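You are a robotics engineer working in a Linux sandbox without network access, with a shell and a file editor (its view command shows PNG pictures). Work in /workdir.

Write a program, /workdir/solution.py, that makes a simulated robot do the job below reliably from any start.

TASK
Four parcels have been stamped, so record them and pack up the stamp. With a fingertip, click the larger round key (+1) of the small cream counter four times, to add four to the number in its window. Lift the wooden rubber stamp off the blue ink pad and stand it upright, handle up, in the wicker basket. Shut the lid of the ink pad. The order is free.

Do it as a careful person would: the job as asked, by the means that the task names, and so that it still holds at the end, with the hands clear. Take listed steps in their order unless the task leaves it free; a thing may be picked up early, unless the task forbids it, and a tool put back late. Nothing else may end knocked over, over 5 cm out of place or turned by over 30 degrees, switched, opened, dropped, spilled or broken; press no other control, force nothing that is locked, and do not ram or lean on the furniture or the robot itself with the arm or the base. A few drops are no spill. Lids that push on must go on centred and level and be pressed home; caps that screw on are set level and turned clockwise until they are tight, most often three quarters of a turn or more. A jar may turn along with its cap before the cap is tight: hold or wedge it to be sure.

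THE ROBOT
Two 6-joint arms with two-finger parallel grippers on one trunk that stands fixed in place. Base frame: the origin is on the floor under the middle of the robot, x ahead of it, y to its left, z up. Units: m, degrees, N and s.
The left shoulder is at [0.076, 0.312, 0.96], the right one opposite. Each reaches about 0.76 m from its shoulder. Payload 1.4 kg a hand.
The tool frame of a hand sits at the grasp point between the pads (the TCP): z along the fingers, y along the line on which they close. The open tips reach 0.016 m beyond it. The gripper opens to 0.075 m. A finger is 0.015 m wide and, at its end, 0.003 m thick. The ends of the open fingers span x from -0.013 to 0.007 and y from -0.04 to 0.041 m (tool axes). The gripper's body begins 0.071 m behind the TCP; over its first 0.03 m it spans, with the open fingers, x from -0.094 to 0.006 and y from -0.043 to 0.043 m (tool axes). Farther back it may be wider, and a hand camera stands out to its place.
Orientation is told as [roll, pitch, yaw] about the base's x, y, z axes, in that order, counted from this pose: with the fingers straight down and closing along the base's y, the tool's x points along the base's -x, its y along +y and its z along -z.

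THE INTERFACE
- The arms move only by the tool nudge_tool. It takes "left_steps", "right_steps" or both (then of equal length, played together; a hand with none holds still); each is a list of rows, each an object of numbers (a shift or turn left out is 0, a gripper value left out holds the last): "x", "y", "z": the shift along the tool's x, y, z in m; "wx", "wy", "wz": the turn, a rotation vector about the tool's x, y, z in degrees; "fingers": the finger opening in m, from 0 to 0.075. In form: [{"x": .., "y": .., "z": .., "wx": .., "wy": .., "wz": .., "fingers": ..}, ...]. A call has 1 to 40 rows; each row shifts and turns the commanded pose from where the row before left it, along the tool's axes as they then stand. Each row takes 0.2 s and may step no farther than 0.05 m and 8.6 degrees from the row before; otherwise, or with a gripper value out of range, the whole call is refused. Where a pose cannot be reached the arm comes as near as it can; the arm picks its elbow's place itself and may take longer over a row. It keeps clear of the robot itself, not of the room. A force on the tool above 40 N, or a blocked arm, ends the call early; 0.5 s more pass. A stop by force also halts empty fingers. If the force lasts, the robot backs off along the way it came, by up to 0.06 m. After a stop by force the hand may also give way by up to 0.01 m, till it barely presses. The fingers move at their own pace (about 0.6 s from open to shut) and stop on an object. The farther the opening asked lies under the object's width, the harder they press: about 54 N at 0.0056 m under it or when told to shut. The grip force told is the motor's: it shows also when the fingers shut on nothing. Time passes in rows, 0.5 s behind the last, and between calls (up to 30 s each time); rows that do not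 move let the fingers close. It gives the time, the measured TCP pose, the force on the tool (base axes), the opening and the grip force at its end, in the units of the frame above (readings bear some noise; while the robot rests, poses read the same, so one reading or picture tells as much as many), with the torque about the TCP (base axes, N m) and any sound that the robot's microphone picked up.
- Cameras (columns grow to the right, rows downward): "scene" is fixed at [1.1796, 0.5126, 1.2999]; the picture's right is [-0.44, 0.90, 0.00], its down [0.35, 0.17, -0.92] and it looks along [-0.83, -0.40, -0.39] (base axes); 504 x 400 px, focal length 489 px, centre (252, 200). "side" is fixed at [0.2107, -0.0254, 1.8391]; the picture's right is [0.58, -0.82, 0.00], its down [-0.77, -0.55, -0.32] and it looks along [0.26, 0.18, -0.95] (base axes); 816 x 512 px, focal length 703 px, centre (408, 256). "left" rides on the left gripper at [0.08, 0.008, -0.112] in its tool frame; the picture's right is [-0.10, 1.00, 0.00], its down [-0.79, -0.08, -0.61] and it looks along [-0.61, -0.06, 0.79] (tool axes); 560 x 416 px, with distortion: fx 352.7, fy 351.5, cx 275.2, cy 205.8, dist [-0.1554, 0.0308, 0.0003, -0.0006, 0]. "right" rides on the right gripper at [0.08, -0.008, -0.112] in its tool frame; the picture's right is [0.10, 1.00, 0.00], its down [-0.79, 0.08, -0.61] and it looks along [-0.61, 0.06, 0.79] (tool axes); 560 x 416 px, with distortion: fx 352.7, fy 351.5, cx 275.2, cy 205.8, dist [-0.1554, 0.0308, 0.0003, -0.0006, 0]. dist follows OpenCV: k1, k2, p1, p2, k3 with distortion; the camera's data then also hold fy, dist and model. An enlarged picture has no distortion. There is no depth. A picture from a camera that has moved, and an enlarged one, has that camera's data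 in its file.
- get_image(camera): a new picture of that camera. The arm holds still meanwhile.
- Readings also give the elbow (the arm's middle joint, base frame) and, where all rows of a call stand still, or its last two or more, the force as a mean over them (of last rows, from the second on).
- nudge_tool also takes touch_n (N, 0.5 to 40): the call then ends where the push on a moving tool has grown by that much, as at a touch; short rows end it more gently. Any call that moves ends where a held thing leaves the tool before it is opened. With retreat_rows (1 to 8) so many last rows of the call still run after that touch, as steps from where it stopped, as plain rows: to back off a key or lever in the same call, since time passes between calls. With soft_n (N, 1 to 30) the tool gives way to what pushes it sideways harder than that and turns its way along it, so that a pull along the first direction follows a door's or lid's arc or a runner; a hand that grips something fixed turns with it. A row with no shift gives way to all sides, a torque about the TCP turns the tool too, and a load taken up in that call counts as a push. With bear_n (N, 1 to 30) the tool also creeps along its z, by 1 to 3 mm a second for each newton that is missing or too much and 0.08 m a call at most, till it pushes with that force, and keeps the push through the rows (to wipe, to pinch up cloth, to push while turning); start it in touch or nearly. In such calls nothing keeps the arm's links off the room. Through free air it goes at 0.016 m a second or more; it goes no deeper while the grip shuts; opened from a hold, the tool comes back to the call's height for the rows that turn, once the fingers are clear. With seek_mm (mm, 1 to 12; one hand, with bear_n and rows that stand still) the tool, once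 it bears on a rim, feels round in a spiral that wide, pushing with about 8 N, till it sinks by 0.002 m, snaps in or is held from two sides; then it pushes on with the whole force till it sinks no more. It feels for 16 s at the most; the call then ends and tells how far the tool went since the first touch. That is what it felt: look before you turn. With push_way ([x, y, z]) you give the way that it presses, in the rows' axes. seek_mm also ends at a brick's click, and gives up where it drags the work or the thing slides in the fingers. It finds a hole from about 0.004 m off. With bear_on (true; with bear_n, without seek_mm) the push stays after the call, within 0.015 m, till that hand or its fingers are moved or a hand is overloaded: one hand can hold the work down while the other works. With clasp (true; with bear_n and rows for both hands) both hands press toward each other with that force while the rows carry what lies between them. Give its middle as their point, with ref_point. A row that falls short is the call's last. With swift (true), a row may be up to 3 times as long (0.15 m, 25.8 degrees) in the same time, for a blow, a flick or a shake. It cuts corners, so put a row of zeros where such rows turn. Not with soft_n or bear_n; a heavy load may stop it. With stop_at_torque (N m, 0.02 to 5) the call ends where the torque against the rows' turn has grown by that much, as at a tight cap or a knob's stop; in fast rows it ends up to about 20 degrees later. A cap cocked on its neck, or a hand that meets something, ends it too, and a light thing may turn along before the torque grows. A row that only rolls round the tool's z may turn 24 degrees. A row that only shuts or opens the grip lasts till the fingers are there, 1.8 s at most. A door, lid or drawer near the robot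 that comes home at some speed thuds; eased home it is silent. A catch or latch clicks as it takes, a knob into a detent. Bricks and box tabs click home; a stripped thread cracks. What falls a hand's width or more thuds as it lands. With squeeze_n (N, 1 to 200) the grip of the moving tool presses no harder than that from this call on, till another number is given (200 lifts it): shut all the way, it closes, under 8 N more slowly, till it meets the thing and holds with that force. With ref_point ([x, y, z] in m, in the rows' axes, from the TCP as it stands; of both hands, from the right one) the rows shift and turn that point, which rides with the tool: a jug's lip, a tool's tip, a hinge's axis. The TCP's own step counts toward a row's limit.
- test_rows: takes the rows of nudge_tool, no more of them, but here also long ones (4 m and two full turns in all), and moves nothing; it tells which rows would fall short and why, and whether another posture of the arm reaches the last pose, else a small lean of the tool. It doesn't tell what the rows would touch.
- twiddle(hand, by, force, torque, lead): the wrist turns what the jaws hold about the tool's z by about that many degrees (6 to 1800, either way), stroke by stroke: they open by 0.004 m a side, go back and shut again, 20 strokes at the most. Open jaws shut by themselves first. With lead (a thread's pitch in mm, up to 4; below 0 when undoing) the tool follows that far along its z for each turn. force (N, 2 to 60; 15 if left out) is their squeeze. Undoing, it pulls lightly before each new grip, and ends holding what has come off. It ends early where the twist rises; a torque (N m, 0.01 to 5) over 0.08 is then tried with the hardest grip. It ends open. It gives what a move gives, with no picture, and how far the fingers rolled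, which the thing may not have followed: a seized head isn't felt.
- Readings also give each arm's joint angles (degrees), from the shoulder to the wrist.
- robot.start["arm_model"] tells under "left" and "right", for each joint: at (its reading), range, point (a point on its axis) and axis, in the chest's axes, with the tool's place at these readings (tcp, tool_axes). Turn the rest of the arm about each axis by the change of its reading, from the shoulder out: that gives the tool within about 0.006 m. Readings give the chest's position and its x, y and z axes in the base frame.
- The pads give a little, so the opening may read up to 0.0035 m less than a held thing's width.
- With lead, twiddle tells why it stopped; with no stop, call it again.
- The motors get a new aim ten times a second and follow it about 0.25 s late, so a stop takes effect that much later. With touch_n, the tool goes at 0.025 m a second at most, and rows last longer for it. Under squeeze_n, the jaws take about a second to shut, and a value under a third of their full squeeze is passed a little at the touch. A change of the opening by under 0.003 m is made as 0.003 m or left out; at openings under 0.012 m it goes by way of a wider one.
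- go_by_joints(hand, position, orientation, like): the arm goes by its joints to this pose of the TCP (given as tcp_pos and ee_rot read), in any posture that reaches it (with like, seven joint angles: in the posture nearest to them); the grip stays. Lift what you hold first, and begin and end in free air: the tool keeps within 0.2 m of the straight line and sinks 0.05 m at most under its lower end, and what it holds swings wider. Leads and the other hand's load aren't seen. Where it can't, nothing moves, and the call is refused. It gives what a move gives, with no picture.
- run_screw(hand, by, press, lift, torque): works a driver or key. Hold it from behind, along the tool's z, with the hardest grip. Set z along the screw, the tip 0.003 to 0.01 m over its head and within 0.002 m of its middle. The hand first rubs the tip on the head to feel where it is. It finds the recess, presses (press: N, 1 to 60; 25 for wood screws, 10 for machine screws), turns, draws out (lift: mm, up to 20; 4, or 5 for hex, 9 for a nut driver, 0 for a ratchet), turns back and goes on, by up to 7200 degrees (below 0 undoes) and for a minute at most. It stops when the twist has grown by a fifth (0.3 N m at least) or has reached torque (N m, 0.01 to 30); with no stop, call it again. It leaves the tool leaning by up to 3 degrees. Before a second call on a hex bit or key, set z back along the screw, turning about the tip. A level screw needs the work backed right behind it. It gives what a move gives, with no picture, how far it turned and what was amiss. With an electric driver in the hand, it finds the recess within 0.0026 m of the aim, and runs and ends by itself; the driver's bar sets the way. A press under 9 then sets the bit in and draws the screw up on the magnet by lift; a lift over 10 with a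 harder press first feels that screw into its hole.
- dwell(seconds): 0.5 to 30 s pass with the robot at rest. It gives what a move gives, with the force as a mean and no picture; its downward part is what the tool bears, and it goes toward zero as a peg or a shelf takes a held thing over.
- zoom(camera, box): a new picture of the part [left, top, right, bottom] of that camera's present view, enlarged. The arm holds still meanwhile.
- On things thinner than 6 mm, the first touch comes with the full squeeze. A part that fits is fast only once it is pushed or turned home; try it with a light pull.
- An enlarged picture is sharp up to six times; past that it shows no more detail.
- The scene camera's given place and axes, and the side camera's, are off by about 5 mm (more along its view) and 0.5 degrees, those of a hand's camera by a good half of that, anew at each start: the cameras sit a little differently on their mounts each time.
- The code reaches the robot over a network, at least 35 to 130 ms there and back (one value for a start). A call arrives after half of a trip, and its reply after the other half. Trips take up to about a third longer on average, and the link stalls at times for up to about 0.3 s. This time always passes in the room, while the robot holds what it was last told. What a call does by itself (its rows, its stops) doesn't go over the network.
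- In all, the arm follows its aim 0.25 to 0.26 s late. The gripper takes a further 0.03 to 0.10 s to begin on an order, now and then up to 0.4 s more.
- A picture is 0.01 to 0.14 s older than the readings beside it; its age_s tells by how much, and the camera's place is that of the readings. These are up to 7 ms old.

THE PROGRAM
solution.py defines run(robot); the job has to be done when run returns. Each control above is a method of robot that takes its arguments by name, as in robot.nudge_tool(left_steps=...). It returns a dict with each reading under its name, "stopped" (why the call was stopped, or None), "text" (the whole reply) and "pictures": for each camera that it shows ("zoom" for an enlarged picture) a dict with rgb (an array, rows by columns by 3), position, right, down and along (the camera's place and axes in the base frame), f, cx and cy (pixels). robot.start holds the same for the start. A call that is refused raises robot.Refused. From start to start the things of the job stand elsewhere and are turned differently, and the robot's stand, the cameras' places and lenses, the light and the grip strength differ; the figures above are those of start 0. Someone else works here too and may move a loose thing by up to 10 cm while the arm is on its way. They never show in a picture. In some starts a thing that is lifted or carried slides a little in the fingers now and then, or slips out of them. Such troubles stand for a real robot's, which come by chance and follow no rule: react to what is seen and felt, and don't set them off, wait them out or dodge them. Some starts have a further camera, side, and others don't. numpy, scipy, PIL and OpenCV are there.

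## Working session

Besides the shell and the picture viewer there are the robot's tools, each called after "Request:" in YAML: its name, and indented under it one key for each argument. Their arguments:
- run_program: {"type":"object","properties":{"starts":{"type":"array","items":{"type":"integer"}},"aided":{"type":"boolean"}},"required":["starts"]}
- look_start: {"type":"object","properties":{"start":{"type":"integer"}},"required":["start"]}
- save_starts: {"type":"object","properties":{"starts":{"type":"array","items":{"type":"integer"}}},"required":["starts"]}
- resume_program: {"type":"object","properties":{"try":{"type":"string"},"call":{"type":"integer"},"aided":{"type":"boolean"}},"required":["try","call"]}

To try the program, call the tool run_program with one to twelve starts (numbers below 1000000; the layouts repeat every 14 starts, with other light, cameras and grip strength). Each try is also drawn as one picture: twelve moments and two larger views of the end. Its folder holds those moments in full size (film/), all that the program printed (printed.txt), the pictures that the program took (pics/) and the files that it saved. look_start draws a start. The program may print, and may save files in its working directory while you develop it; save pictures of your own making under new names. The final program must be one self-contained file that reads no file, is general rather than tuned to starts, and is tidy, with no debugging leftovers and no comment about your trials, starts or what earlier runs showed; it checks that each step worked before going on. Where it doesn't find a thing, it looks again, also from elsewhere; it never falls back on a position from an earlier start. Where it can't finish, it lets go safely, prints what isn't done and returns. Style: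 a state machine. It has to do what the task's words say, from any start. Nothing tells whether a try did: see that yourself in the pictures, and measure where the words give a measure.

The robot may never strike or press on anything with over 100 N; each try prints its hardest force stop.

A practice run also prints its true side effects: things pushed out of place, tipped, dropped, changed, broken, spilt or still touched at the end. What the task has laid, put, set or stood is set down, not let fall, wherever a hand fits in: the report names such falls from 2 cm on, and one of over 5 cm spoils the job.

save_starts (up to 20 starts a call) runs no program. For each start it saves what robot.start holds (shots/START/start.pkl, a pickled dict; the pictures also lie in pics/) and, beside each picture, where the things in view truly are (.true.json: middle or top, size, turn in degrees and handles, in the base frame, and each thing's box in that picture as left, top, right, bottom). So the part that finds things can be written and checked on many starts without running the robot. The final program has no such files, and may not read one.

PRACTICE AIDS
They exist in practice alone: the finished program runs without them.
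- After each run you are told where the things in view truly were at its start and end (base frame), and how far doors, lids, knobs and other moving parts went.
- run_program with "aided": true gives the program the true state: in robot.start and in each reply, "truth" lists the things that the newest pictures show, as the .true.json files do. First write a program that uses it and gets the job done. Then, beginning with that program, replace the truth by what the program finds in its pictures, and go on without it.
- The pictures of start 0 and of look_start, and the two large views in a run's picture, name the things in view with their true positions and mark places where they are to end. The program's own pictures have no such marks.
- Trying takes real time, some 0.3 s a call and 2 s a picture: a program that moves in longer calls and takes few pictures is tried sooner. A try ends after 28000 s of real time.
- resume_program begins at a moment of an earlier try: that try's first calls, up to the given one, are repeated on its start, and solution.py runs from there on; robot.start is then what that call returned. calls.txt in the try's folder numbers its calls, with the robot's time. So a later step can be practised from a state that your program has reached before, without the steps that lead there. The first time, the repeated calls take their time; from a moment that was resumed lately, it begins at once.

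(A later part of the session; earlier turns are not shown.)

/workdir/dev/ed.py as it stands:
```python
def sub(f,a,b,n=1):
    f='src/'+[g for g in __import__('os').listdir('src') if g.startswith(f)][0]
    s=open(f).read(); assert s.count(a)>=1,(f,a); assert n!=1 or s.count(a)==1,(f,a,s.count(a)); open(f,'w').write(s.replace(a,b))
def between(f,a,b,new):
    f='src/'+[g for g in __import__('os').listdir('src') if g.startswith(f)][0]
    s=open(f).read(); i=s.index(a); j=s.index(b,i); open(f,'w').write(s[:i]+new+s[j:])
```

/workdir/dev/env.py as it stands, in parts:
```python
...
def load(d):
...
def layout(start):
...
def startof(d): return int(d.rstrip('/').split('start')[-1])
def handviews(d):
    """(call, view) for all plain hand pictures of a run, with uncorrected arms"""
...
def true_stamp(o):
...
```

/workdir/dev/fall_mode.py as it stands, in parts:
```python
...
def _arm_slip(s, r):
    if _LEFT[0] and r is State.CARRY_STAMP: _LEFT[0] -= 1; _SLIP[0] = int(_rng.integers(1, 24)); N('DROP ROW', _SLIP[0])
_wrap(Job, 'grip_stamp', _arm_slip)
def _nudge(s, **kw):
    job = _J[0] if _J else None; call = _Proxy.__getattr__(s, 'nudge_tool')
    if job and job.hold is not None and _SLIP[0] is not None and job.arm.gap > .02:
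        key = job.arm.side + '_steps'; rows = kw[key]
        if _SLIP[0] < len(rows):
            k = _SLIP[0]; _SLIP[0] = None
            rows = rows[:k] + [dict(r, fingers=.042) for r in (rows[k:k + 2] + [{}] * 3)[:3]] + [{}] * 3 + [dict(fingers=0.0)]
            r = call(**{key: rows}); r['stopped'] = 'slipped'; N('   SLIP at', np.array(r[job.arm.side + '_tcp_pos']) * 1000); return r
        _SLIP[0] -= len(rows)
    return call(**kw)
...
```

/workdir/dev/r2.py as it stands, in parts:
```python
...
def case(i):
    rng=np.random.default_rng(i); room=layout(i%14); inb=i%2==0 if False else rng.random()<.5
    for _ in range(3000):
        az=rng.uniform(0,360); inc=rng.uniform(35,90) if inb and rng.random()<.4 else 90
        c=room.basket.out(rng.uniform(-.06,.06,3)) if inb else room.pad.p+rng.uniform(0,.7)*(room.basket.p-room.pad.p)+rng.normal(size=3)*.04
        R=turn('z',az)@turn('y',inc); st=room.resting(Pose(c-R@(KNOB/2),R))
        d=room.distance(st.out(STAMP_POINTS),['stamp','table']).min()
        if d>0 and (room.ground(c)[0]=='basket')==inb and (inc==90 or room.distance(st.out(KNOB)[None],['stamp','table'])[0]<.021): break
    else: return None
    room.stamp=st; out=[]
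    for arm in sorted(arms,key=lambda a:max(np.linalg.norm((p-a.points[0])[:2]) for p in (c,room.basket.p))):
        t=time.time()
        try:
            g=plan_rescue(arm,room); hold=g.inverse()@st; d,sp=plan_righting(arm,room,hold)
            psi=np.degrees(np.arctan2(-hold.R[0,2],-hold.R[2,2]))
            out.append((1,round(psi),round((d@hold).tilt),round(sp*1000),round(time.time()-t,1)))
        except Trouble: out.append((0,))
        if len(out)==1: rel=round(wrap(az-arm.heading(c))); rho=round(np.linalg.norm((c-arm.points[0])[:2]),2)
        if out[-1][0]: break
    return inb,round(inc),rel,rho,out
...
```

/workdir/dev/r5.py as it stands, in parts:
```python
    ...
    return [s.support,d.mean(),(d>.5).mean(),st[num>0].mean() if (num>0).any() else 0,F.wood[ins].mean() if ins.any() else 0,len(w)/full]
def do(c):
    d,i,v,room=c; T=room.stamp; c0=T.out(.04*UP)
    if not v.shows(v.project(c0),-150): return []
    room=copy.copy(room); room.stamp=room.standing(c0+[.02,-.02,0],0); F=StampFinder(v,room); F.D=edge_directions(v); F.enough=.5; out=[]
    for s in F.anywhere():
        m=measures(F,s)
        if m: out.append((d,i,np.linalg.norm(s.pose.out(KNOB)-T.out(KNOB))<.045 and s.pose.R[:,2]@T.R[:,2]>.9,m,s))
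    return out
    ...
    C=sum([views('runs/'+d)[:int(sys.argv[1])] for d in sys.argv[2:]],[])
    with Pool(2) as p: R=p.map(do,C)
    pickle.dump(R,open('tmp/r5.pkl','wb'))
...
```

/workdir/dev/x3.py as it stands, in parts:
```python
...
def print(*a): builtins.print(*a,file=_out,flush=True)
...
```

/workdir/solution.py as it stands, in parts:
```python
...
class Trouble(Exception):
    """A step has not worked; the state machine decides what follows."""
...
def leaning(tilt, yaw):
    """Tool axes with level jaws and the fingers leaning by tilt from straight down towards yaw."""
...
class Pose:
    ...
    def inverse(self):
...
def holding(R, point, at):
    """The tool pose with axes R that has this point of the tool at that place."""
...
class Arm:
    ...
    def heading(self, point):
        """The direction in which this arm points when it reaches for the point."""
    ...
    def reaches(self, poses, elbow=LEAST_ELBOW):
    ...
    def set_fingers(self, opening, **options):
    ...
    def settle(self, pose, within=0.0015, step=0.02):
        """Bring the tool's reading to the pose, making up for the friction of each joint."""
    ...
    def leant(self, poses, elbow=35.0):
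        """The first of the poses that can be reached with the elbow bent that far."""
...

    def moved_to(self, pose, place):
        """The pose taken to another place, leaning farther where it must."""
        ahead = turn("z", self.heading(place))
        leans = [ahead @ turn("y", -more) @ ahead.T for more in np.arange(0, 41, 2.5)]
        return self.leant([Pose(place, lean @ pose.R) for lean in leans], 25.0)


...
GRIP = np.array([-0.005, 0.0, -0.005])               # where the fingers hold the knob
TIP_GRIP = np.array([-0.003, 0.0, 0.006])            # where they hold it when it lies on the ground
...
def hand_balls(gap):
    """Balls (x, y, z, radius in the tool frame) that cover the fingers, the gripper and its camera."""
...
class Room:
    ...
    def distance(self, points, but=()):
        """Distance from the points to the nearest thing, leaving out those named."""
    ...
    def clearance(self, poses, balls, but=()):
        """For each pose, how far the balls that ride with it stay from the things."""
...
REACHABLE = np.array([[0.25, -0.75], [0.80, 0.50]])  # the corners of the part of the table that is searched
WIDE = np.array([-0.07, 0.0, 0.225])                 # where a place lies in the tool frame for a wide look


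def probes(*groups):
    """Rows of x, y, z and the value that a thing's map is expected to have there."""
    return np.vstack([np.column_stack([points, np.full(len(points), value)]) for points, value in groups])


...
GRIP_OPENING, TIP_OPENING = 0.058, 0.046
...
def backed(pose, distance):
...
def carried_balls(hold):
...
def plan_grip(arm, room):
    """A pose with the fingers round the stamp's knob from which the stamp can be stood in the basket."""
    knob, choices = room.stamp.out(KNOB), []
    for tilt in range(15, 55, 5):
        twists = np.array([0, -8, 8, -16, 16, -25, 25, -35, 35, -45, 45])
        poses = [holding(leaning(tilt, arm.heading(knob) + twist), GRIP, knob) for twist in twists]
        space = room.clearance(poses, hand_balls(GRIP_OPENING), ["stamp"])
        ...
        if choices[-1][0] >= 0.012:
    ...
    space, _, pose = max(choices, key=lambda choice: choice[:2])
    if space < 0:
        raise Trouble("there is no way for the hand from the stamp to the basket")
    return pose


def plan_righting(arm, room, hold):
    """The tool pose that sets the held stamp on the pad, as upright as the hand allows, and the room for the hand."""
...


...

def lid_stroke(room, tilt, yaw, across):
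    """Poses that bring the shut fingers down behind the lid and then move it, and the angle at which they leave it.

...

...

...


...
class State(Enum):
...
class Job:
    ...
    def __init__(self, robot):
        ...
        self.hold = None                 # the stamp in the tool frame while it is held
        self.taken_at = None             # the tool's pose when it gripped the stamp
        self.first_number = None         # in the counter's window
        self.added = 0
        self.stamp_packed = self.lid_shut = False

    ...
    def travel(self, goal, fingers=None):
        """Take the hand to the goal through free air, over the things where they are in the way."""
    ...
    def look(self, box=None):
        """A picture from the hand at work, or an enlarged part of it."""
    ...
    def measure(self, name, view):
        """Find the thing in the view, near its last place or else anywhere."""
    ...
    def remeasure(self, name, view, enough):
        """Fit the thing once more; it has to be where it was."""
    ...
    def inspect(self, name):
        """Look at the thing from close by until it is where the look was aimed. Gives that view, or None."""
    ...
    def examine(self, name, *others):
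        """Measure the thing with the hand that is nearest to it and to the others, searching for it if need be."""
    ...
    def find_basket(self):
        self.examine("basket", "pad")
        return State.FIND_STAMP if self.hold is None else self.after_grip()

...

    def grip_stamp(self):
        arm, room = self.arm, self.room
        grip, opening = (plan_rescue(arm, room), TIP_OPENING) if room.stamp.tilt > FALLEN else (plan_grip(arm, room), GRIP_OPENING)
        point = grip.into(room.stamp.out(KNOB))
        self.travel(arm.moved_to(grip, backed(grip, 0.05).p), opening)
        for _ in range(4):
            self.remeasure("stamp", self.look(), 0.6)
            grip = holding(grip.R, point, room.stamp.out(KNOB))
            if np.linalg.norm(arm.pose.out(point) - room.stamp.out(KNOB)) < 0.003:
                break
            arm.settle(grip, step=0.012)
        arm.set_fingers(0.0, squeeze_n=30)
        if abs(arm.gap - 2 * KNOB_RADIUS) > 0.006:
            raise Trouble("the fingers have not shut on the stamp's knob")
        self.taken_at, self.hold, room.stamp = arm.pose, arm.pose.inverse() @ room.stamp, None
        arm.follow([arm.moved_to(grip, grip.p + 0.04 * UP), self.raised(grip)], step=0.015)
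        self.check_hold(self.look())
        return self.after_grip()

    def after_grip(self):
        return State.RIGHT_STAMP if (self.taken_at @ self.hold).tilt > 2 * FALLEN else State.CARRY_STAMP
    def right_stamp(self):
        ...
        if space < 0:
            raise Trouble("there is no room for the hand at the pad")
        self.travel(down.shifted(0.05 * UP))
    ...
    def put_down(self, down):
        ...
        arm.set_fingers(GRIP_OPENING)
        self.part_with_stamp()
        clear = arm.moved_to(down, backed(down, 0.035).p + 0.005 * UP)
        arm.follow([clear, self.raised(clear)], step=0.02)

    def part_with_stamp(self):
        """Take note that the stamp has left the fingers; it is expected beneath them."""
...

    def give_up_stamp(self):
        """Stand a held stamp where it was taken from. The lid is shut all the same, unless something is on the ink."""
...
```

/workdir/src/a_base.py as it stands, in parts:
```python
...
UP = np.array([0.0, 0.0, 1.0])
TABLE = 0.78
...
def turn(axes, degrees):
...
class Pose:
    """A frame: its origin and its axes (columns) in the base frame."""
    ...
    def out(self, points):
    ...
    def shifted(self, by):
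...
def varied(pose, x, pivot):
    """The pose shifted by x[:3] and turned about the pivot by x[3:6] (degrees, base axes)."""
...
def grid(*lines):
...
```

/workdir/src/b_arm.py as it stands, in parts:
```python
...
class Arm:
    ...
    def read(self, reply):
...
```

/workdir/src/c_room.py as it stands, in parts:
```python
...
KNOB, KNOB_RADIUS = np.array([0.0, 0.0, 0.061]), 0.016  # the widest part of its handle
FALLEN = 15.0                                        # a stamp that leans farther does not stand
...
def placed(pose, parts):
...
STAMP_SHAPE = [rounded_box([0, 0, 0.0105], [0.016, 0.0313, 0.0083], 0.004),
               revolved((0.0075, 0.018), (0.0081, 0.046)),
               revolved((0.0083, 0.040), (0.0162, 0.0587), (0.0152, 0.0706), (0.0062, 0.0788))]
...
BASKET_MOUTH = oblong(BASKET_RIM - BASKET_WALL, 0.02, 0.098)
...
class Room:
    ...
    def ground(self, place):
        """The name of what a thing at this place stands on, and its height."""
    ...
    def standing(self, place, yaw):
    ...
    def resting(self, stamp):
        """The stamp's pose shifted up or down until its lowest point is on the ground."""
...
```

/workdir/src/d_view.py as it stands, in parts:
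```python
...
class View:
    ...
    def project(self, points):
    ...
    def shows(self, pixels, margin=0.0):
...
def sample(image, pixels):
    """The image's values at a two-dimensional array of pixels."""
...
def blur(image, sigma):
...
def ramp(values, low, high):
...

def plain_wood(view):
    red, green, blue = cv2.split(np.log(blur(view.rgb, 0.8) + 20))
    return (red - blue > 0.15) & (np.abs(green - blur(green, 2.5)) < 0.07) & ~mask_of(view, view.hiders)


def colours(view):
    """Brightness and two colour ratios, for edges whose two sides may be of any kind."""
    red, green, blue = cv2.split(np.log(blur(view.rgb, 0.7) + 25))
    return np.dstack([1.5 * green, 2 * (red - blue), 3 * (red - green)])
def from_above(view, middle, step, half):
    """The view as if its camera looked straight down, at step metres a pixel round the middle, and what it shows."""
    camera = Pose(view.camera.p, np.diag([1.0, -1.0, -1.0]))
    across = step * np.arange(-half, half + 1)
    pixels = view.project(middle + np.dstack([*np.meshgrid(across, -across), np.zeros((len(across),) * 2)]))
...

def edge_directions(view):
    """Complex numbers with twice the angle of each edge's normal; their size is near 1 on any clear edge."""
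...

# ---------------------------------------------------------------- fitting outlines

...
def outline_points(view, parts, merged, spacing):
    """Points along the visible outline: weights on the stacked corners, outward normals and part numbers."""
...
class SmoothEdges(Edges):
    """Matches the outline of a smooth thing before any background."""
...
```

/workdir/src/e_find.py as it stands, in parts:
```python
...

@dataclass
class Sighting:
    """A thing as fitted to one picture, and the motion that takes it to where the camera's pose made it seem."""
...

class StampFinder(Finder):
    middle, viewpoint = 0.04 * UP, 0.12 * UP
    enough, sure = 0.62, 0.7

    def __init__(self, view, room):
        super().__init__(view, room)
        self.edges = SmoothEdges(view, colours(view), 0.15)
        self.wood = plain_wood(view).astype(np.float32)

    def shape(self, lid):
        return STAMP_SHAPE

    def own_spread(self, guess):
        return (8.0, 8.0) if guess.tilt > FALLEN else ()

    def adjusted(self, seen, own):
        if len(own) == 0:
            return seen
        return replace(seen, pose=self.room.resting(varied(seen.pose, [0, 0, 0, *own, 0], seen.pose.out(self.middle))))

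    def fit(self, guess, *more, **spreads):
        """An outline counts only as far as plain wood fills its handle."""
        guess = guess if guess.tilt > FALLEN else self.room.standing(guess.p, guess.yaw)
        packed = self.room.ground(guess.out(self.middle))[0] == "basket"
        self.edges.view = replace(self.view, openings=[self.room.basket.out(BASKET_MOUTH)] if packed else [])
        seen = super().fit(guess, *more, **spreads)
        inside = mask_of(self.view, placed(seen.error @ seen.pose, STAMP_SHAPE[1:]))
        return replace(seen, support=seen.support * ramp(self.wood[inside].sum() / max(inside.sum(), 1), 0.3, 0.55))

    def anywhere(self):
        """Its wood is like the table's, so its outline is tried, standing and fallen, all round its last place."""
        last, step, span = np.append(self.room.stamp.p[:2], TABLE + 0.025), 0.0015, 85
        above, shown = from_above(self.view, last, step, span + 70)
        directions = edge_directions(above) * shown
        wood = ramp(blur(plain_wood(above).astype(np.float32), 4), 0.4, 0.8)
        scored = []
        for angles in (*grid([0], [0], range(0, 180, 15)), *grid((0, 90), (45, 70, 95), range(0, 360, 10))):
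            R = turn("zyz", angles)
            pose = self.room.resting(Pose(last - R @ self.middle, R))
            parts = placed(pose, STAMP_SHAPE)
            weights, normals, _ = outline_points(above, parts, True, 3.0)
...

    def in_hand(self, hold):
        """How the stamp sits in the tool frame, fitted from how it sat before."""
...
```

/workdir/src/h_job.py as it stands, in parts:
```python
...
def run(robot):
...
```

```bash
cd /workdir && kill -- -$(cat /tmp/bash_jobs.1000/7fd9e02f5668/pid); python3 - <<'E'
s=open('dev/r5.py').read()
s=s.replace("def do(c):\n    d,i,v,room=c;","def do(c):\n    d,i,v,room=C[c];").replace("p.map(do,C)","p.map(do,range(len(C)))")
open('dev/r5.py','w').write(s)
E
export OMP_NUM_THREADS=1 OPENBLAS_NUM_THREADS=1; time timeout 400 python3 dev/r5.py 14 031_start3 031_start6 031_start9 031_start10 024_start22 024_start23 024_start25 2>&1 | tail -70
```

```text
031_start3 39 T [0.69 0.82 0.92 0.9  0.75 1.  ] F [0.54 0.49 0.66 0.91 0.61 1.  ]
031_start3 41 T - F [0.48 0.36 0.38 0.56 0.94 1.  ]
031_start3 43 T - F [0.51 0.55 0.66 0.7  0.73 1.  ]
031_start3 45 T [0.88 0.88 0.96 0.99 0.83 1.  ] F [0.57 0.53 0.6  0.58 0.93 1.  ]
031_start3 47 T [0.67 0.85 0.93 0.9  0.86 1.  ] F [0.4  0.41 0.53 0.58 0.79 1.  ]
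031_start3 51 T [0.87 0.86 0.92 0.96 0.8  1.  ] F [0.45 0.47 0.58 0.68 0.85 1.  ]
031_start3 53 T [0.66 0.86 0.94 0.94 0.76 1.  ] F [0.59 0.54 0.69 0.88 0.63 1.  ]
031_start3 55 T - F [0.62 0.55 0.67 0.68 0.94 1.  ]
031_start3 57 T [0.68 0.87 0.93 0.95 0.88 1.  ] F [0.54 0.55 0.64 0.92 0.83 1.  ]
031_start3 59 T - F [0.45 0.41 0.48 0.31 0.84 0.85]
031_start3 64 T [0.69 0.65 0.71 0.87 0.73 1.  ] F [0.54 0.49 0.6  0.96 0.72 1.  ]
031_start3 66 T [0.8  0.85 0.95 0.95 0.77 1.  ] F [0.57 0.77 0.9  0.87 0.73 1.  ]
031_start3 68 T - F [0.59 0.35 0.48 0.48 0.99 1.  ]
031_start3 70 T [0.74 0.85 0.93 0.94 0.86 1.  ] F [0.41 0.37 0.47 0.61 0.76 1.  ]
031_start6 66 T - F [0.59 0.39 0.52 0.68 0.97 1.  ]
031_start6 68 T - F [0.54 0.39 0.56 0.68 0.72 1.  ]
031_start6 72 T - F [0.58 0.32 0.39 0.94 0.67 0.71]
031_start6 79 T - F [0.47 0.4  0.52 0.57 0.93 1.  ]
031_start6 81 T - F [0.45 0.26 0.39 0.52 0.74 1.  ]
031_start6 87 T - F [0.51 0.35 0.52 0.76 0.63 0.84]
031_start6 90 T - F [0.64 0.54 0.61 0.97 0.52 0.54]
031_start6 92 T - F [0.58 0.33 0.45 0.52 0.76 1.  ]
031_start9 38 T [0.71 0.49 0.65 0.79 0.6  1.  ] F [0.59 0.41 0.49 0.8  0.57 1.  ]
031_start9 42 T [0.76 0.75 0.85 1.   0.79 1.  ] F [0.67 0.54 0.7  0.98 0.71 1.  ]
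031_start9 44 T - F [0.41 0.44 0.57 0.56 0.94 1.  ]
031_start9 48 T [0.77 0.51 0.7  0.86 0.58 1.  ] F [0.49 0.45 0.56 0.82 0.61 1.  ]
031_start9 52 T - F [0.45 0.38 0.45 0.38 0.64 1.  ]
031_start9 56 T [0.69 0.5  0.7  0.83 0.59 1.  ] F [0.59 0.47 0.55 0.88 0.64 1.  ]
031_start9 60 T [0.8  0.7  0.84 1.   0.74 0.65] F [ 0.42 -0.06  0.27  1.    0.87  0.22]
031_start9 64 T [0.69 0.45 0.55 0.78 0.59 1.  ] F [0.55 0.39 0.56 0.74 0.63 1.  ]
031_start9 68 T [0.8  0.66 0.79 1.   0.75 0.63] F -
031_start9 70 T - F [0.62 0.27 0.32 0.82 0.54 1.  ]
031_start10 25 T [0.82 0.86 0.94 1.   0.51 1.  ] F [0.65 0.7  0.89 1.   0.51 1.  ]
031_start10 27 T [0.66 0.73 0.84 0.99 0.76 1.  ] F [0.58 0.71 0.82 0.91 0.79 1.  ]
031_start10 29 T - F [0.67 0.57 0.63 0.84 0.75 1.  ]
031_start10 34 T [0.72 0.89 0.96 1.   0.48 1.  ] F [0.37 0.42 0.55 0.57 0.65 1.  ]
031_start10 36 T [0.93 0.47 0.56 0.62 0.73 1.  ] F [0.58 0.72 0.85 0.97 0.78 1.  ]
031_start10 40 T [0.72 0.89 0.96 1.   0.48 1.  ] F [0.66 0.57 0.64 1.   0.56 1.  ]
031_start10 42 T [0.83 0.82 0.88 0.99 0.76 0.96] F [0.73 0.74 0.83 1.   0.71 0.94]
031_start10 46 T [0.91 0.86 0.94 1.   0.53 1.  ] F [0.74 0.73 0.87 1.   0.53 1.  ]
031_start10 48 T [0.69 0.68 0.78 0.99 0.72 1.  ] F [0.78 0.77 0.86 1.   0.72 1.  ]
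031_start10 52 T [0.73 0.88 0.97 0.99 0.48 1.  ] F [0.51 0.52 0.56 1.   0.58 1.  ]
031_start10 54 T [0.57 0.87 0.93 0.95 0.7  0.95] F [0.68 0.69 0.77 1.   0.71 0.94]
031_start10 58 T [0.93 0.87 0.93 1.   0.53 1.  ] F [0.77 0.75 0.87 1.   0.53 1.  ]
031_start10 60 T [0.92 0.48 0.54 0.57 0.73 1.  ] F [0.54 0.79 0.88 0.99 0.76 1.  ]
031_start10 63 T [0.55 0.78 0.86 0.9  0.71 1.  ] F [0.63 0.67 0.74 0.88 0.73 1.  ]
024_start22 21 T [0.71 0.84 0.89 1.   0.51 0.99] F [0.54 0.65 0.76 0.97 0.53 1.  ]
024_start22 25 T [0.72 0.79 0.86 1.   0.53 1.  ] F [0.56 0.57 0.62 0.88 0.52 1.  ]
024_start22 27 T [0.7  0.71 0.8  0.99 0.65 1.  ] F [0.63 0.49 0.6  0.67 0.57 1.  ]
024_start23 24 T [0.8  0.78 0.86 0.98 0.75 1.  ] F [0.4  0.45 0.5  0.3  0.93 1.  ]
024_start23 28 T [0.86 0.77 0.88 0.99 0.74 0.98] F [0.43 0.32 0.43 0.42 0.99 1.  ]
024_start23 30 T [0.89 0.82 0.92 0.98 0.83 1.  ] F [0.34 0.34 0.37 0.29 0.93 1.  ]
024_start25 44 T [0.79 0.73 0.83 0.84 0.72 1.  ] F [0.5  0.41 0.51 0.3  0.97 1.  ]
024_start25 48 T [0.81 0.72 0.79 0.86 0.68 0.93] F [0.52 0.44 0.59 0.84 0.7  1.  ]
024_start25 50 T [0.77 0.78 0.87 0.93 0.79 1.  ] F [0.39 0.41 0.47 0.37 0.93 1.  ]
real	1m47.614s
user	3m23.233s
sys	0m0.844s
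```

```bash
cd /workdir && python3 - <<'E'
exec(open('dev/ed.py').read())
between('e','''class StampFinder''','''    def in_hand''','''class StampFinder(Finder):
    """Its wood is like the table's, so the stamp is known by its outline alone."""
    step, middle, viewpoint = 0.0015, 0.04 * UP, 0.12 * UP
    enough, sure = 0.62, 0.72

    def __init__(self, view, room):
        super().__init__(view, room)
        self.edges = SmoothEdges(view, colours(view), 0.15)
        self.directions = edge_directions(view)

    def shape(self, lid):
        return STAMP_SHAPE

    def own_spread(self, guess):
        return (6.0, 6.0) if guess.tilt > FALLEN else ()

    def adjusted(self, seen, own):
        return replace(seen, pose=varied(seen.pose, [0, 0, 0, *own, 0, 0, 0], seen.pose.out(self.middle)))

    def fit(self, guess, *more, **spreads):
        """Half of the support comes from how well the edges under the outline run along it."""
        guess = self.room.resting(guess) if guess.tilt > FALLEN else self.room.standing(guess.p, guess.yaw)
        packed = self.room.ground(guess.out(self.middle))[0] == "basket"
        view = self.edges.view = replace(self.view, openings=[self.room.basket.out(BASKET_MOUTH)] if packed else [])
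        seen = super().fit(guess, *more, **spreads)
        pixels, normals = outline_pixels(view, placed(seen.error @ seen.pose, STAMP_SHAPE))
        if len(pixels) < 30:
            return replace(seen, support=0.0)
        under = sample(self.directions, pixels[:, None] + [[-1], [0], [1]] * normals[:, None])
        agreement = (under * doubled(normals)[:, None]).sum(axis=2).max(axis=1).mean()
        return replace(seen, support=(seen.support + agreement) / 2)

    def anywhere(self):
        """Slide its outline, standing and fallen, over the table round its last place."""
        last, half = np.append(self.room.stamp.p[:2], TABLE + 0.025), 150
        above, shown = from_above(self.view, last, self.step, half)
        directions, wood = edge_directions(above) * shown[..., None], plain_wood(above)
        guesses = []
        for angles in (*grid([0], [0], range(0, 180, 15)), *grid((0, 90), (45, 70, 95), range(0, 360, 10))):
            R = turn("zyz", angles)
            pose = self.room.resting(Pose(last - R @ self.middle, R))
            pixels, normals = outline_pixels(above, placed(pose, STAMP_SHAPE))
            corner, pixels = pixels.min(axis=0).astype(int), pixels.astype(int)
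            pattern = np.zeros((*np.ptp(pixels, axis=0)[::-1] + 1, 2), np.float32)
            pattern[(*(pixels - corner).T[::-1],)] = doubled(normals) / len(normals)
            scores = cv2.matchTemplate(directions, pattern, cv2.TM_CCORR)
            x, y = above.project(pose.out(KNOB)).astype(int) - corner
            _, score, _, place = cv2.minMaxLoc(scores * wood[y:y + scores.shape[0], x:x + scores.shape[1]])
            guesses.append((score, pose.shifted(np.append(place - corner, 0) * [self.step, -self.step, 0])))
        found = [self.fit(pose, 0.004, play=2.0) for _, pose in sorted(guesses, key=lambda guess: -guess[0])[:16]]
        return found + [self.fit(seen.pose, 0.004, play=2.0) for seen in found if seen.support > 0.5]

''')
between('d','''def plain_wood''','''def colours''','''def plain_wood(view):
    """High where tan without a pattern lies all round."""
    red, green, blue = cv2.split(np.log(blur(view.rgb, 0.8) + 20))
    plain = (red - blue > 0.15) & (np.abs(green - blur(green, 2.5)) < 0.07)
    return ramp(blur(plain.astype(np.float32), 4.0), 0.4, 0.8)


''')
between('d','''def edge_directions''','''# ---------------------------------------------------------------- fitting outlines''','''def doubled(ways):
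    """Vectors of twice the angle and the squared length, so that opposite ways become the same."""
    x, y = np.moveaxis(ways, -1, 0)
    return np.stack([x * x - y * y, 2 * x * y], axis=-1)


def edge_directions(view):
    """The doubled normals of the edges; their length is near 1 on any clear edge, however faint."""
    slopes = np.stack(np.gradient(colours(view), axis=(1, 0)), axis=-1)
    energy = blur((slopes ** 2).sum(axis=(2, 3)), 0.8)
    return blur(doubled(slopes).sum(axis=2), 0.8) / (energy[..., None] + 0.001)


''')
sub('d','''@dataclass
class Edges:''','''def outline_pixels(view, parts):
    weights, normals, _ = outline_points(view, parts, True, 2.0)
    return view.project(weights @ np.vstack(parts)), normals


@dataclass
class Edges:''')
E
cat > dev/r5.py <<'E'
exec(open('dev/env.py').read())
import copy
def views(d):
    L=load(d); o=L[-1][2]['T']['rubber stamp']
    first=min(i for i,(k,kw,r) in enumerate(L) if i and r['T'].get('rubber stamp',{}).get('centre')==o['centre'])
    room=layout(startof(d)); room.stamp=true_stamp(o)
    return [(d,i,v,room) for i,v in handviews(d) if i>=first]
def do(c):
    d,i,v,room=C[c]; T=room.stamp; c0=T.out(.04*UP); t0=time.time()
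    if not v.shows(v.project(c0),-150): return None
    room=copy.copy(room); room.stamp=room.standing(c0+[.02,-.02,0],0); F=StampFinder(v,room); out=[]
    for s in F.anywhere():
        out.append((np.linalg.norm(s.pose.out(KNOB)-T.out(KNOB))<.045 and s.pose.R[:,2]@T.R[:,2]>.9,np.linalg.norm((s.pose.out(KNOB/2)-c0)[:2])<.06,s.support))
    f=lambda c:max([x[2] for x in out if c(x)],default=0)*100
    return d,'%d%s %.0f/%.0f/%.0f'%(i,'' if v.shows(v.project(c0),20) else '*',f(lambda x:x[0]),f(lambda x:x[1] and not x[0]),f(lambda x:not x[1])),time.time()-t0
if __name__=='__main__':
    C=sum([views('runs/'+d)[:int(sys.argv[1])] for d in sys.argv[2:]],[])
    with Pool(2) as p: R=[r for r in p.map(do,range(len(C))) if r]
    for d in sys.argv[2:]: print(d,'  '.join(r[1] for r in R if r[0].endswith(d)))
    print(np.mean([r[2] for r in R]))
E
export OMP_NUM_THREADS=1 OPENBLAS_NUM_THREADS=1; time timeout 400 python3 dev/r5.py 14 031_start3 031_start6 031_start9 031_start10 024_start22 024_start23 024_start25 2>&1 | tail -30
```

```text
031_start3 39 69/56/0  41* 0/0/49  43* 0/0/46  45 85/48/48  47 78/43/0  51 83/50/32  53 78/50/47  55* 0/35/55  57 81/33/25  59 0/48/42  64 83/53/24  66 73/54/41  68* 0/0/44  70 81/43/0
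031_start6 66 0/0/46  68* 0/0/48  72 0/44/46  79 0/0/46  81* 0/0/39  87 0/0/46  90 0/34/46  92* 0/0/48
031_start9 38 0/0/50  42* 86/0/43  44 0/0/48  48 0/0/48  52 0/0/47  56 0/0/45  60 0/0/33  64 0/0/46  68 0/0/46  70 0/0/48
031_start10 25* 92/62/48  27 91/72/0  29 0/27/41  34* 93/75/56  36 92/74/0  40* 95/74/52  42 91/57/0  46* 90/76/49  48 91/75/0  52* 93/58/50  54 92/75/0  58* 92/49/49  60 90/74/0  63 64/64/49
024_start22 21 91/65/0  25 92/68/0  27 93/56/34
024_start23 24 81/43/0  28 81/37/31  30 86/37/36
024_start25 44 77/43/36  48 77/45/33  50 79/42/42
10.742924014004794
real	5m12.377s
user	9m49.281s
sys	0m0.587s
```

```bash
cd /workdir && cat > dev/r6.py <<'E'
exec(open('dev/r5.py').read().split("if __name__")[0])
import cProfile,pstats
C=views('runs/024_start25')[:2]
cProfile.run('print(do(1))','tmp/prof'); pstats.Stats('tmp/prof').sort_stats('tottime').print_stats(7)
E
export OMP_NUM_THREADS=1 OPENBLAS_NUM_THREADS=1; python3 dev/r6.py | cut -c1-150 | tail -16; uptime; ps aux --sort=-%cpu | head -5 | cut -c1-150
```

```text
         335086 function calls (334042 primitive calls) in 9.897 seconds

   Ordered by: internal time
   List reduced from 228 to 7 due to restriction <7>

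   ncalls  tottime  percall  cumtime  percall filename:lineno(function)
      228    7.468    0.033    7.468    0.033 {matchTemplate}
    17459    0.374    0.000    0.374    0.000 {method 'reduce' of 'numpy.ufunc' objects}
      562    0.200    0.000    0.200    0.000 {remap}
      720    0.157    0.000    0.387    0.001 src/d_view.py:248(<genexpr>)
       20    0.135    0.007    0.999    0.050 src/d_view.py:203(search)
     3168    0.135    0.000    0.292    0.000 src/d_view.py:133(within)
     4550    0.134    0.000    0.198    0.000 src/d_view.py:30(project)


 10:41:40 up  6:16,  0 users,  load average: 1.34, 1.36, 0.84
USER       PID %CPU %MEM    VSZ   RSS TTY      STAT START   TIME COMMAND
root         1  0.4  0.2  62936 11896 ?        S<Ll 04:24   1:41 /process_api --firecracker-init --addr 0.0.0.0:2024 --max-ws-buffer-size 32768 --bloc
root      8817  0.3  0.0      0     0 ?        I    10:33   0:01 [kdamond.0]
root      8559  0.0  0.0      0     0 ?        I    10:12   0:00 [kworker/0:0-events]
```

```bash
cd /workdir && python3 - <<'E'
exec(open('dev/ed.py').read())
between('e','''        last, half = np.append''','''        found = [self.fit(pose, 0.004''','''        last = np.append(self.room.stamp.p[:2], TABLE + 0.025)
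        above, shown = from_above(self.view, last, self.step, 128)
        directions, wood = cv2.split(edge_directions(above) * shown[..., None]), plain_wood(above)
        guesses = []
        for angles in (*grid([0], [0], range(0, 180, 15)), *grid((0, 90), (45, 70, 95), range(0, 360, 10))):
            R = turn("zyz", angles)
            pose = self.room.resting(Pose(last - R @ self.middle, R))
            pixels, normals = outline_pixels(above, placed(pose, STAMP_SHAPE))
            pixels, knob = pixels.astype(int), above.project(pose.out(KNOB)).astype(int)
            corner = pixels.min(axis=0)
            patterns = np.zeros((2, *np.ptp(pixels, axis=0)[::-1] + 1), np.float32)
            patterns[:, pixels[:, 1] - corner[1], pixels[:, 0] - corner[0]] = doubled(normals).T / len(normals)
            scores = sum(cv2.filter2D(image, -1, pattern, anchor=(knob - corner).tolist(), borderType=cv2.BORDER_CONSTANT)
                         for image, pattern in zip(directions, patterns))
            _, score, _, place = cv2.minMaxLoc(scores * wood)
            guesses.append((score, pose.shifted(np.append(place - knob, 0) * [self.step, -self.step, 0])))
''')
E
export OMP_NUM_THREADS=1 OPENBLAS_NUM_THREADS=1; python3 dev/r6.py | cut -c1-150 | grep -v '^$' | head -12
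```

```text
('runs/024_start25', '48 77/45/33', 10.35029125213623)
Sun Dec 27 10:42:06 2026    tmp/prof
         336455 function calls (335411 primitive calls) in 10.349 seconds
   Ordered by: internal time
   List reduced from 231 to 7 due to restriction <7>
   ncalls  tottime  percall  cumtime  percall filename:lineno(function)
      456    7.798    0.017    7.798    0.017 {filter2D}
    17459    0.393    0.000    0.393    0.000 {method 'reduce' of 'numpy.ufunc' objects}
      562    0.207    0.000    0.207    0.000 {remap}
      720    0.174    0.000    0.417    0.001 src/d_view.py:248(<genexpr>)
       20    0.147    0.007    1.066    0.053 src/d_view.py:203(search)
     3168    0.139    0.000    0.300    0.000 src/d_view.py:133(within)
```

```bash
cd /workdir && python3 - <<'E'
exec(open('dev/ed.py').read())
between('e','''        directions, wood = cv2.split''','''            _, score, _, place''','''        spectrum, wood = np.fft.fft2(edge_directions(above) @ [1, 1j] * shown), plain_wood(above)
        guesses = []
        for angles in (*grid([0], [0], range(0, 180, 15)), *grid((0, 90), (45, 70, 95), range(0, 360, 10))):
            R = turn("zyz", angles)
            pose = self.room.resting(Pose(last - R @ self.middle, R))
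            pixels, normals = outline_pixels(above, placed(pose, STAMP_SHAPE))
            knob, pattern = above.project(pose.out(KNOB)), np.zeros_like(spectrum)
            x, y = np.round(pixels - knob).astype(int).T
            pattern[y, x] = doubled(normals) @ [1, 1j] / len(normals)
            scores = np.fft.ifft2(spectrum * np.fft.fft2(pattern).conj()).real
''')
sub('d','np.arange(-half, half + 1)','np.arange(-half, half)')
E
export OMP_NUM_THREADS=1 OPENBLAS_NUM_THREADS=1; python3 dev/r6.py | cut -c1-150 | grep -v '^$' | head -10
```

```text
('runs/024_start25', '48 75/50/33', 3.574173927307129)
Sun Dec 27 10:42:23 2026    tmp/prof
         359886 function calls (358824 primitive calls) in 3.573 seconds
   Ordered by: internal time
   List reduced from 244 to 7 due to restriction <7>
   ncalls  tottime  percall  cumtime  percall filename:lineno(function)
    17214    0.390    0.000    0.390    0.000 {method 'reduce' of 'numpy.ufunc' objects}
      590    0.225    0.000    0.225    0.000 {remap}
      756    0.176    0.000    0.443    0.001 src/d_view.py:248(<genexpr>)
```

```bash
cd /workdir && python3 - <<'E'
exec(open('dev/ed.py').read())
sub('e','''        """Slide its outline, standing and fallen, over the table round its last place."""
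        last = np.append(self.room.stamp.p[:2], TABLE + 0.025)
        above, shown = from_above(self.view, last, self.step, 128)''','''        """Slide its outline, standing and fallen, over the part of the table that a wide look is aimed at."""
        eye, aim = self.view.camera.p, self.view.arm.pose.out(WIDE)
        middle = eye + (aim - eye) * (TABLE + 0.025 - eye[2]) / (aim - eye)[2]
        above, shown = from_above(self.view, middle, self.step, 128)''')
sub('e','Pose(last - R @ self.middle, R)','Pose(middle - R @ self.middle, R)')
sub('b','''    def moved_to(self''','''    def overhead(self, point, target, side):
        """A pose, with the wrist turned to that side, from which the camera sees the target from straight above."""
        angles = grid((-20, -30, -10, -40), self.heading(target) + side * np.array([100, 110, 90]))
        return self.leant([holding(leaning(*pair), point, target) for pair in angles], 25.0)

    def moved_to(self''')
between('g','''def plan_righting''','''def lid_stroke''','''def plan_righting(arm, room, hold, spots):
    """The tool pose that sets the held stamp on one of the spots as upright as it can, and the room for the hand."""
    choices = grid(range(len(spots)), np.arange(0, 41, 10), np.arange(0, 360, 15))
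    poses = []
    for spot, lean, yaw in choices:
        tool = turn("z", yaw) @ hold.R.T @ turn("y", -np.sign(hold.R[0, 2]) * lean)
        poses.append(room.resting(Pose(spots[int(spot)], tool @ hold.R)) @ hold.inverse())
    above = [pose.shifted(0.03 * UP) for pose in poses]
    space = np.min([room.clearance(poses, hand_balls(GRIP_OPENING), ["stamp"]),
                    room.clearance(above, carried_balls(hold), ["stamp"])], axis=0)
    space[~(arm.reaches(poses, 28.0) & arm.reaches(above, 28.0))] = -1.0
    best = np.argmax(np.minimum(space, 0.015) - choices[:, :2] @ [0.002, 4e-4])
    return poses[best], space[best]


def righting_spots(room, found_at):
    """The pad and the basket, and where the stamp was found unless something is close by."""
    free = room.distance(found_at[None], ["stamp", "table"])[0] > 0.04
    return [room.pad.p, room.basket.p] + [found_at] * bool(free)


def plan_rescue(arm, room):
    """A pose with the fingertips round the knob of a fallen stamp from which it can be stood up."""
    turns = [room.stamp.R @ leaning(*angles) for angles in grid(np.arange(-110, 111, 10), np.arange(0, 360, 10))]
    poses = [holding(R, TIP_GRIP, room.stamp.out(KNOB)) for R in turns if R[2, 2] < -0.5]
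    space = np.min([room.clearance([backed(pose, back) for pose in poses], hand_balls(TIP_OPENING), ["stamp"])
                    for back in (0, 0.025)], axis=0)
    space[~arm.reaches(poses, 25.0)] = -1.0
    along = np.array([-pose.R[:, 2] @ room.stamp.R[:, 2] for pose in poses])
    spots = righting_spots(room, room.stamp.out(KNOB))
    for best in np.argsort(-np.minimum(space, 0.008) - 0.008 * along)[:12]:
        if space[best] > -0.01 and plan_righting(arm, room, poses[best].inverse() @ room.stamp, spots)[1] > 0.003:
            return poses[best]
    raise Trouble("there is no way for the hand to stand the fallen stamp up")


''')
sub('h','''        self.taken_at = None             # the tool's pose when it gripped the stamp
''','''        self.taken_at = None             # the tool's pose when it gripped the stamp
        self.fallen = False              # whether it was not standing then
        self.slipped = False             # whether it has last left the fingers without being set down
''')
between('h','''    def grip_stamp(self):''','''        arm.set_fingers(0.0, squeeze_n=30)''','''    def grip_stamp(self):
        arm, room = self.arm, self.room
        self.fallen = room.stamp.tilt > FALLEN
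        plan, point, opening = (plan_rescue, TIP_GRIP, TIP_OPENING) if self.fallen else (plan_grip, GRIP, GRIP_OPENING)
        grip = plan(arm, room)
        self.travel(arm.moved_to(grip, backed(grip, 0.05).p), opening)
        for _ in range(4):
            hidden = [Trouble] * (room.ground(room.stamp.p)[0] == "basket")    # its wall may be in the camera's way
            with contextlib.suppress(*hidden):
                self.remeasure("stamp", self.look(), 0.6)
            grip = holding(grip.R, point, room.stamp.out(KNOB))
            if np.linalg.norm(arm.pose.out(point) - room.stamp.out(KNOB)) < 0.003:
                break
            arm.settle(grip, step=0.012)
''')
between('h','''        return self.after_grip()

    def after_grip''','''        if space < 0:
            raise Trouble("there is no room for the hand at the pad")''','''        return State.RIGHT_STAMP if self.fallen else State.CARRY_STAMP

    def right_stamp(self):
        """Stand a stamp that was picked up fallen where the hand has room, to be gripped anew if need be."""
        down, space = plan_righting(self.arm, self.room, self.hold, righting_spots(self.room, self.taken_at.p))
''')
sub('h','there is no room for the hand at the pad','there is no room to stand the stamp up')
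sub('h','''        return State.FIND_STAMP if self.hold is None else self.after_grip()''','''        if self.hold is None:
            return State.FIND_STAMP
        return State.RIGHT_STAMP if self.fallen else State.CARRY_STAMP''')
sub('h','''        self.part_with_stamp()
        clear =''','''        self.part_with_stamp(slipped=False)
        clear =''')
sub('h','''            self.part_with_stamp()
''','''            self.part_with_stamp(slipped=True)
''')
between('h','''    def part_with_stamp''','''    def give_up_stamp''','''    def part_with_stamp(self, slipped):
        """Take note that the stamp has left the fingers; it is expected beneath them."""
        stamp, self.hold, self.slipped = self.arm.pose @ self.hold, None, slipped
        self.room.stamp = self.room.standing(stamp.p, stamp.yaw)

    def peer_into_basket(self):
        """Look for the stamp from straight above, where the basket's walls hide nothing. Gives that view, or None."""
        for side in (1, -1):
            with contextlib.suppress(Trouble):
                self.travel(self.arm.overhead(OVERHEAD, self.room.basket.p + 0.02 * UP, side))
                view = self.look()
                if self.measure("basket", view) and self.measure("stamp", view):
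                    return view
        return None

    def check_stamp(self):
        """Find the stamp, wherever it is; it is packed if it has been stood upright and the basket is round it."""
        room = self.room
        view = self.inspect("stamp") or self.peer_into_basket() or self.examine("stamp", "basket")
        if not self.measure("basket", view):
            self.examine("basket", "stamp")
        self.stamp_packed = room.stamp.tilt < FALLEN and room.ground(room.stamp.p)[0] == "basket"
        return State.CHECK_LID if self.stamp_packed and not self.slipped else State.GRIP_STAMP

''')
sub('e','''

def probes(''','''OVERHEAD = np.array([-0.016, 0.0, 0.16])             # and for a look from straight above


def probes(''') if False else None
sub('e','''for a wide look
''','''for a wide look
OVERHEAD = np.array([-0.016, 0.0, 0.16])             # and for a look from straight above
''')
E
sed -i "s/^_wrap(Job, 'after_grip'.*/_wrap(Job, 'grip_stamp', lambda s, r: N('   after_grip', r.name, 'psi %.0f' % np.degrees(np.arctan2(-s.hold.R[0, 2], -s.hold.R[2, 2]))))/; s/+ \[{}\] \* 3 + \[dict(fingers=0.0)\]/+ [{}] * 3 + [dict(fingers=0.0)]/; s/integers(1, 24)/integers(1, 16)/" dev/fall_mode.py
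cat src/*.py dev/trailer.py > solution.py; python3 -c "import solution" ; rm -f notes.txt; cat src/*.py dev/trailer.py > solution.py; echo "Job.check_lid = Job.find_counter = lambda s: State.PARK
def _run(robot):
    job = Job(robot); job.arm = job.arms[1]; room = job.room; room.pad = Pose.flat(.505, .036, 7); room.basket = Pose.flat(.459, -.16, -144); room.counter = Pose.flat(.463, .196, 0)
" > /dev/null; sed -i 's/plan_righting(arm,room,hold)/plan_righting(arm,room,hold,righting_spots(room,st.out(KNOB)))/' dev/r2.py; export OMP_NUM_THREADS=1 OPENBLAS_NUM_THREADS=1; python3 dev/r2.py 140 | head -4 | cut -c1-400;  cat src/*.py dev/trailer.py dev/fall_mode.py > solution.py
```

```text
table 84 first arm 69 either 73 leans [30  5 19  6 13]
  fails [(-109, 0.6, 90), (-107, 0.54, 90), (-94, 0.52, 90), (-93, 0.49, 90), (-44, 0.58, 90), (-40, 0.38, 90), (-37, 0.6, 90), (-22, 0.57, 90), (-6, 0.63, 90), (-2, 0.56, 90), (0, 0.52, 90), (42, 0.66, 90), (56, 0.66, 90), (75, 0.69, 90), (158, 0.54, 90)]
basket 56 first arm 45 either 45 leans [ 4 17 10  4 10]
  fails [(-117, 0.58, 90), (-65, 0.42, 90), (-45, 0.53, 90), (-38, 0.58, 90), (-35, 0.52, 90), (-22, 0.38, 90), (-11, 0.41, 90), (40, 0.52, 90), (69, 0.57, 90), (109, 0.51, 77), (170, 0.4, 90)]
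```

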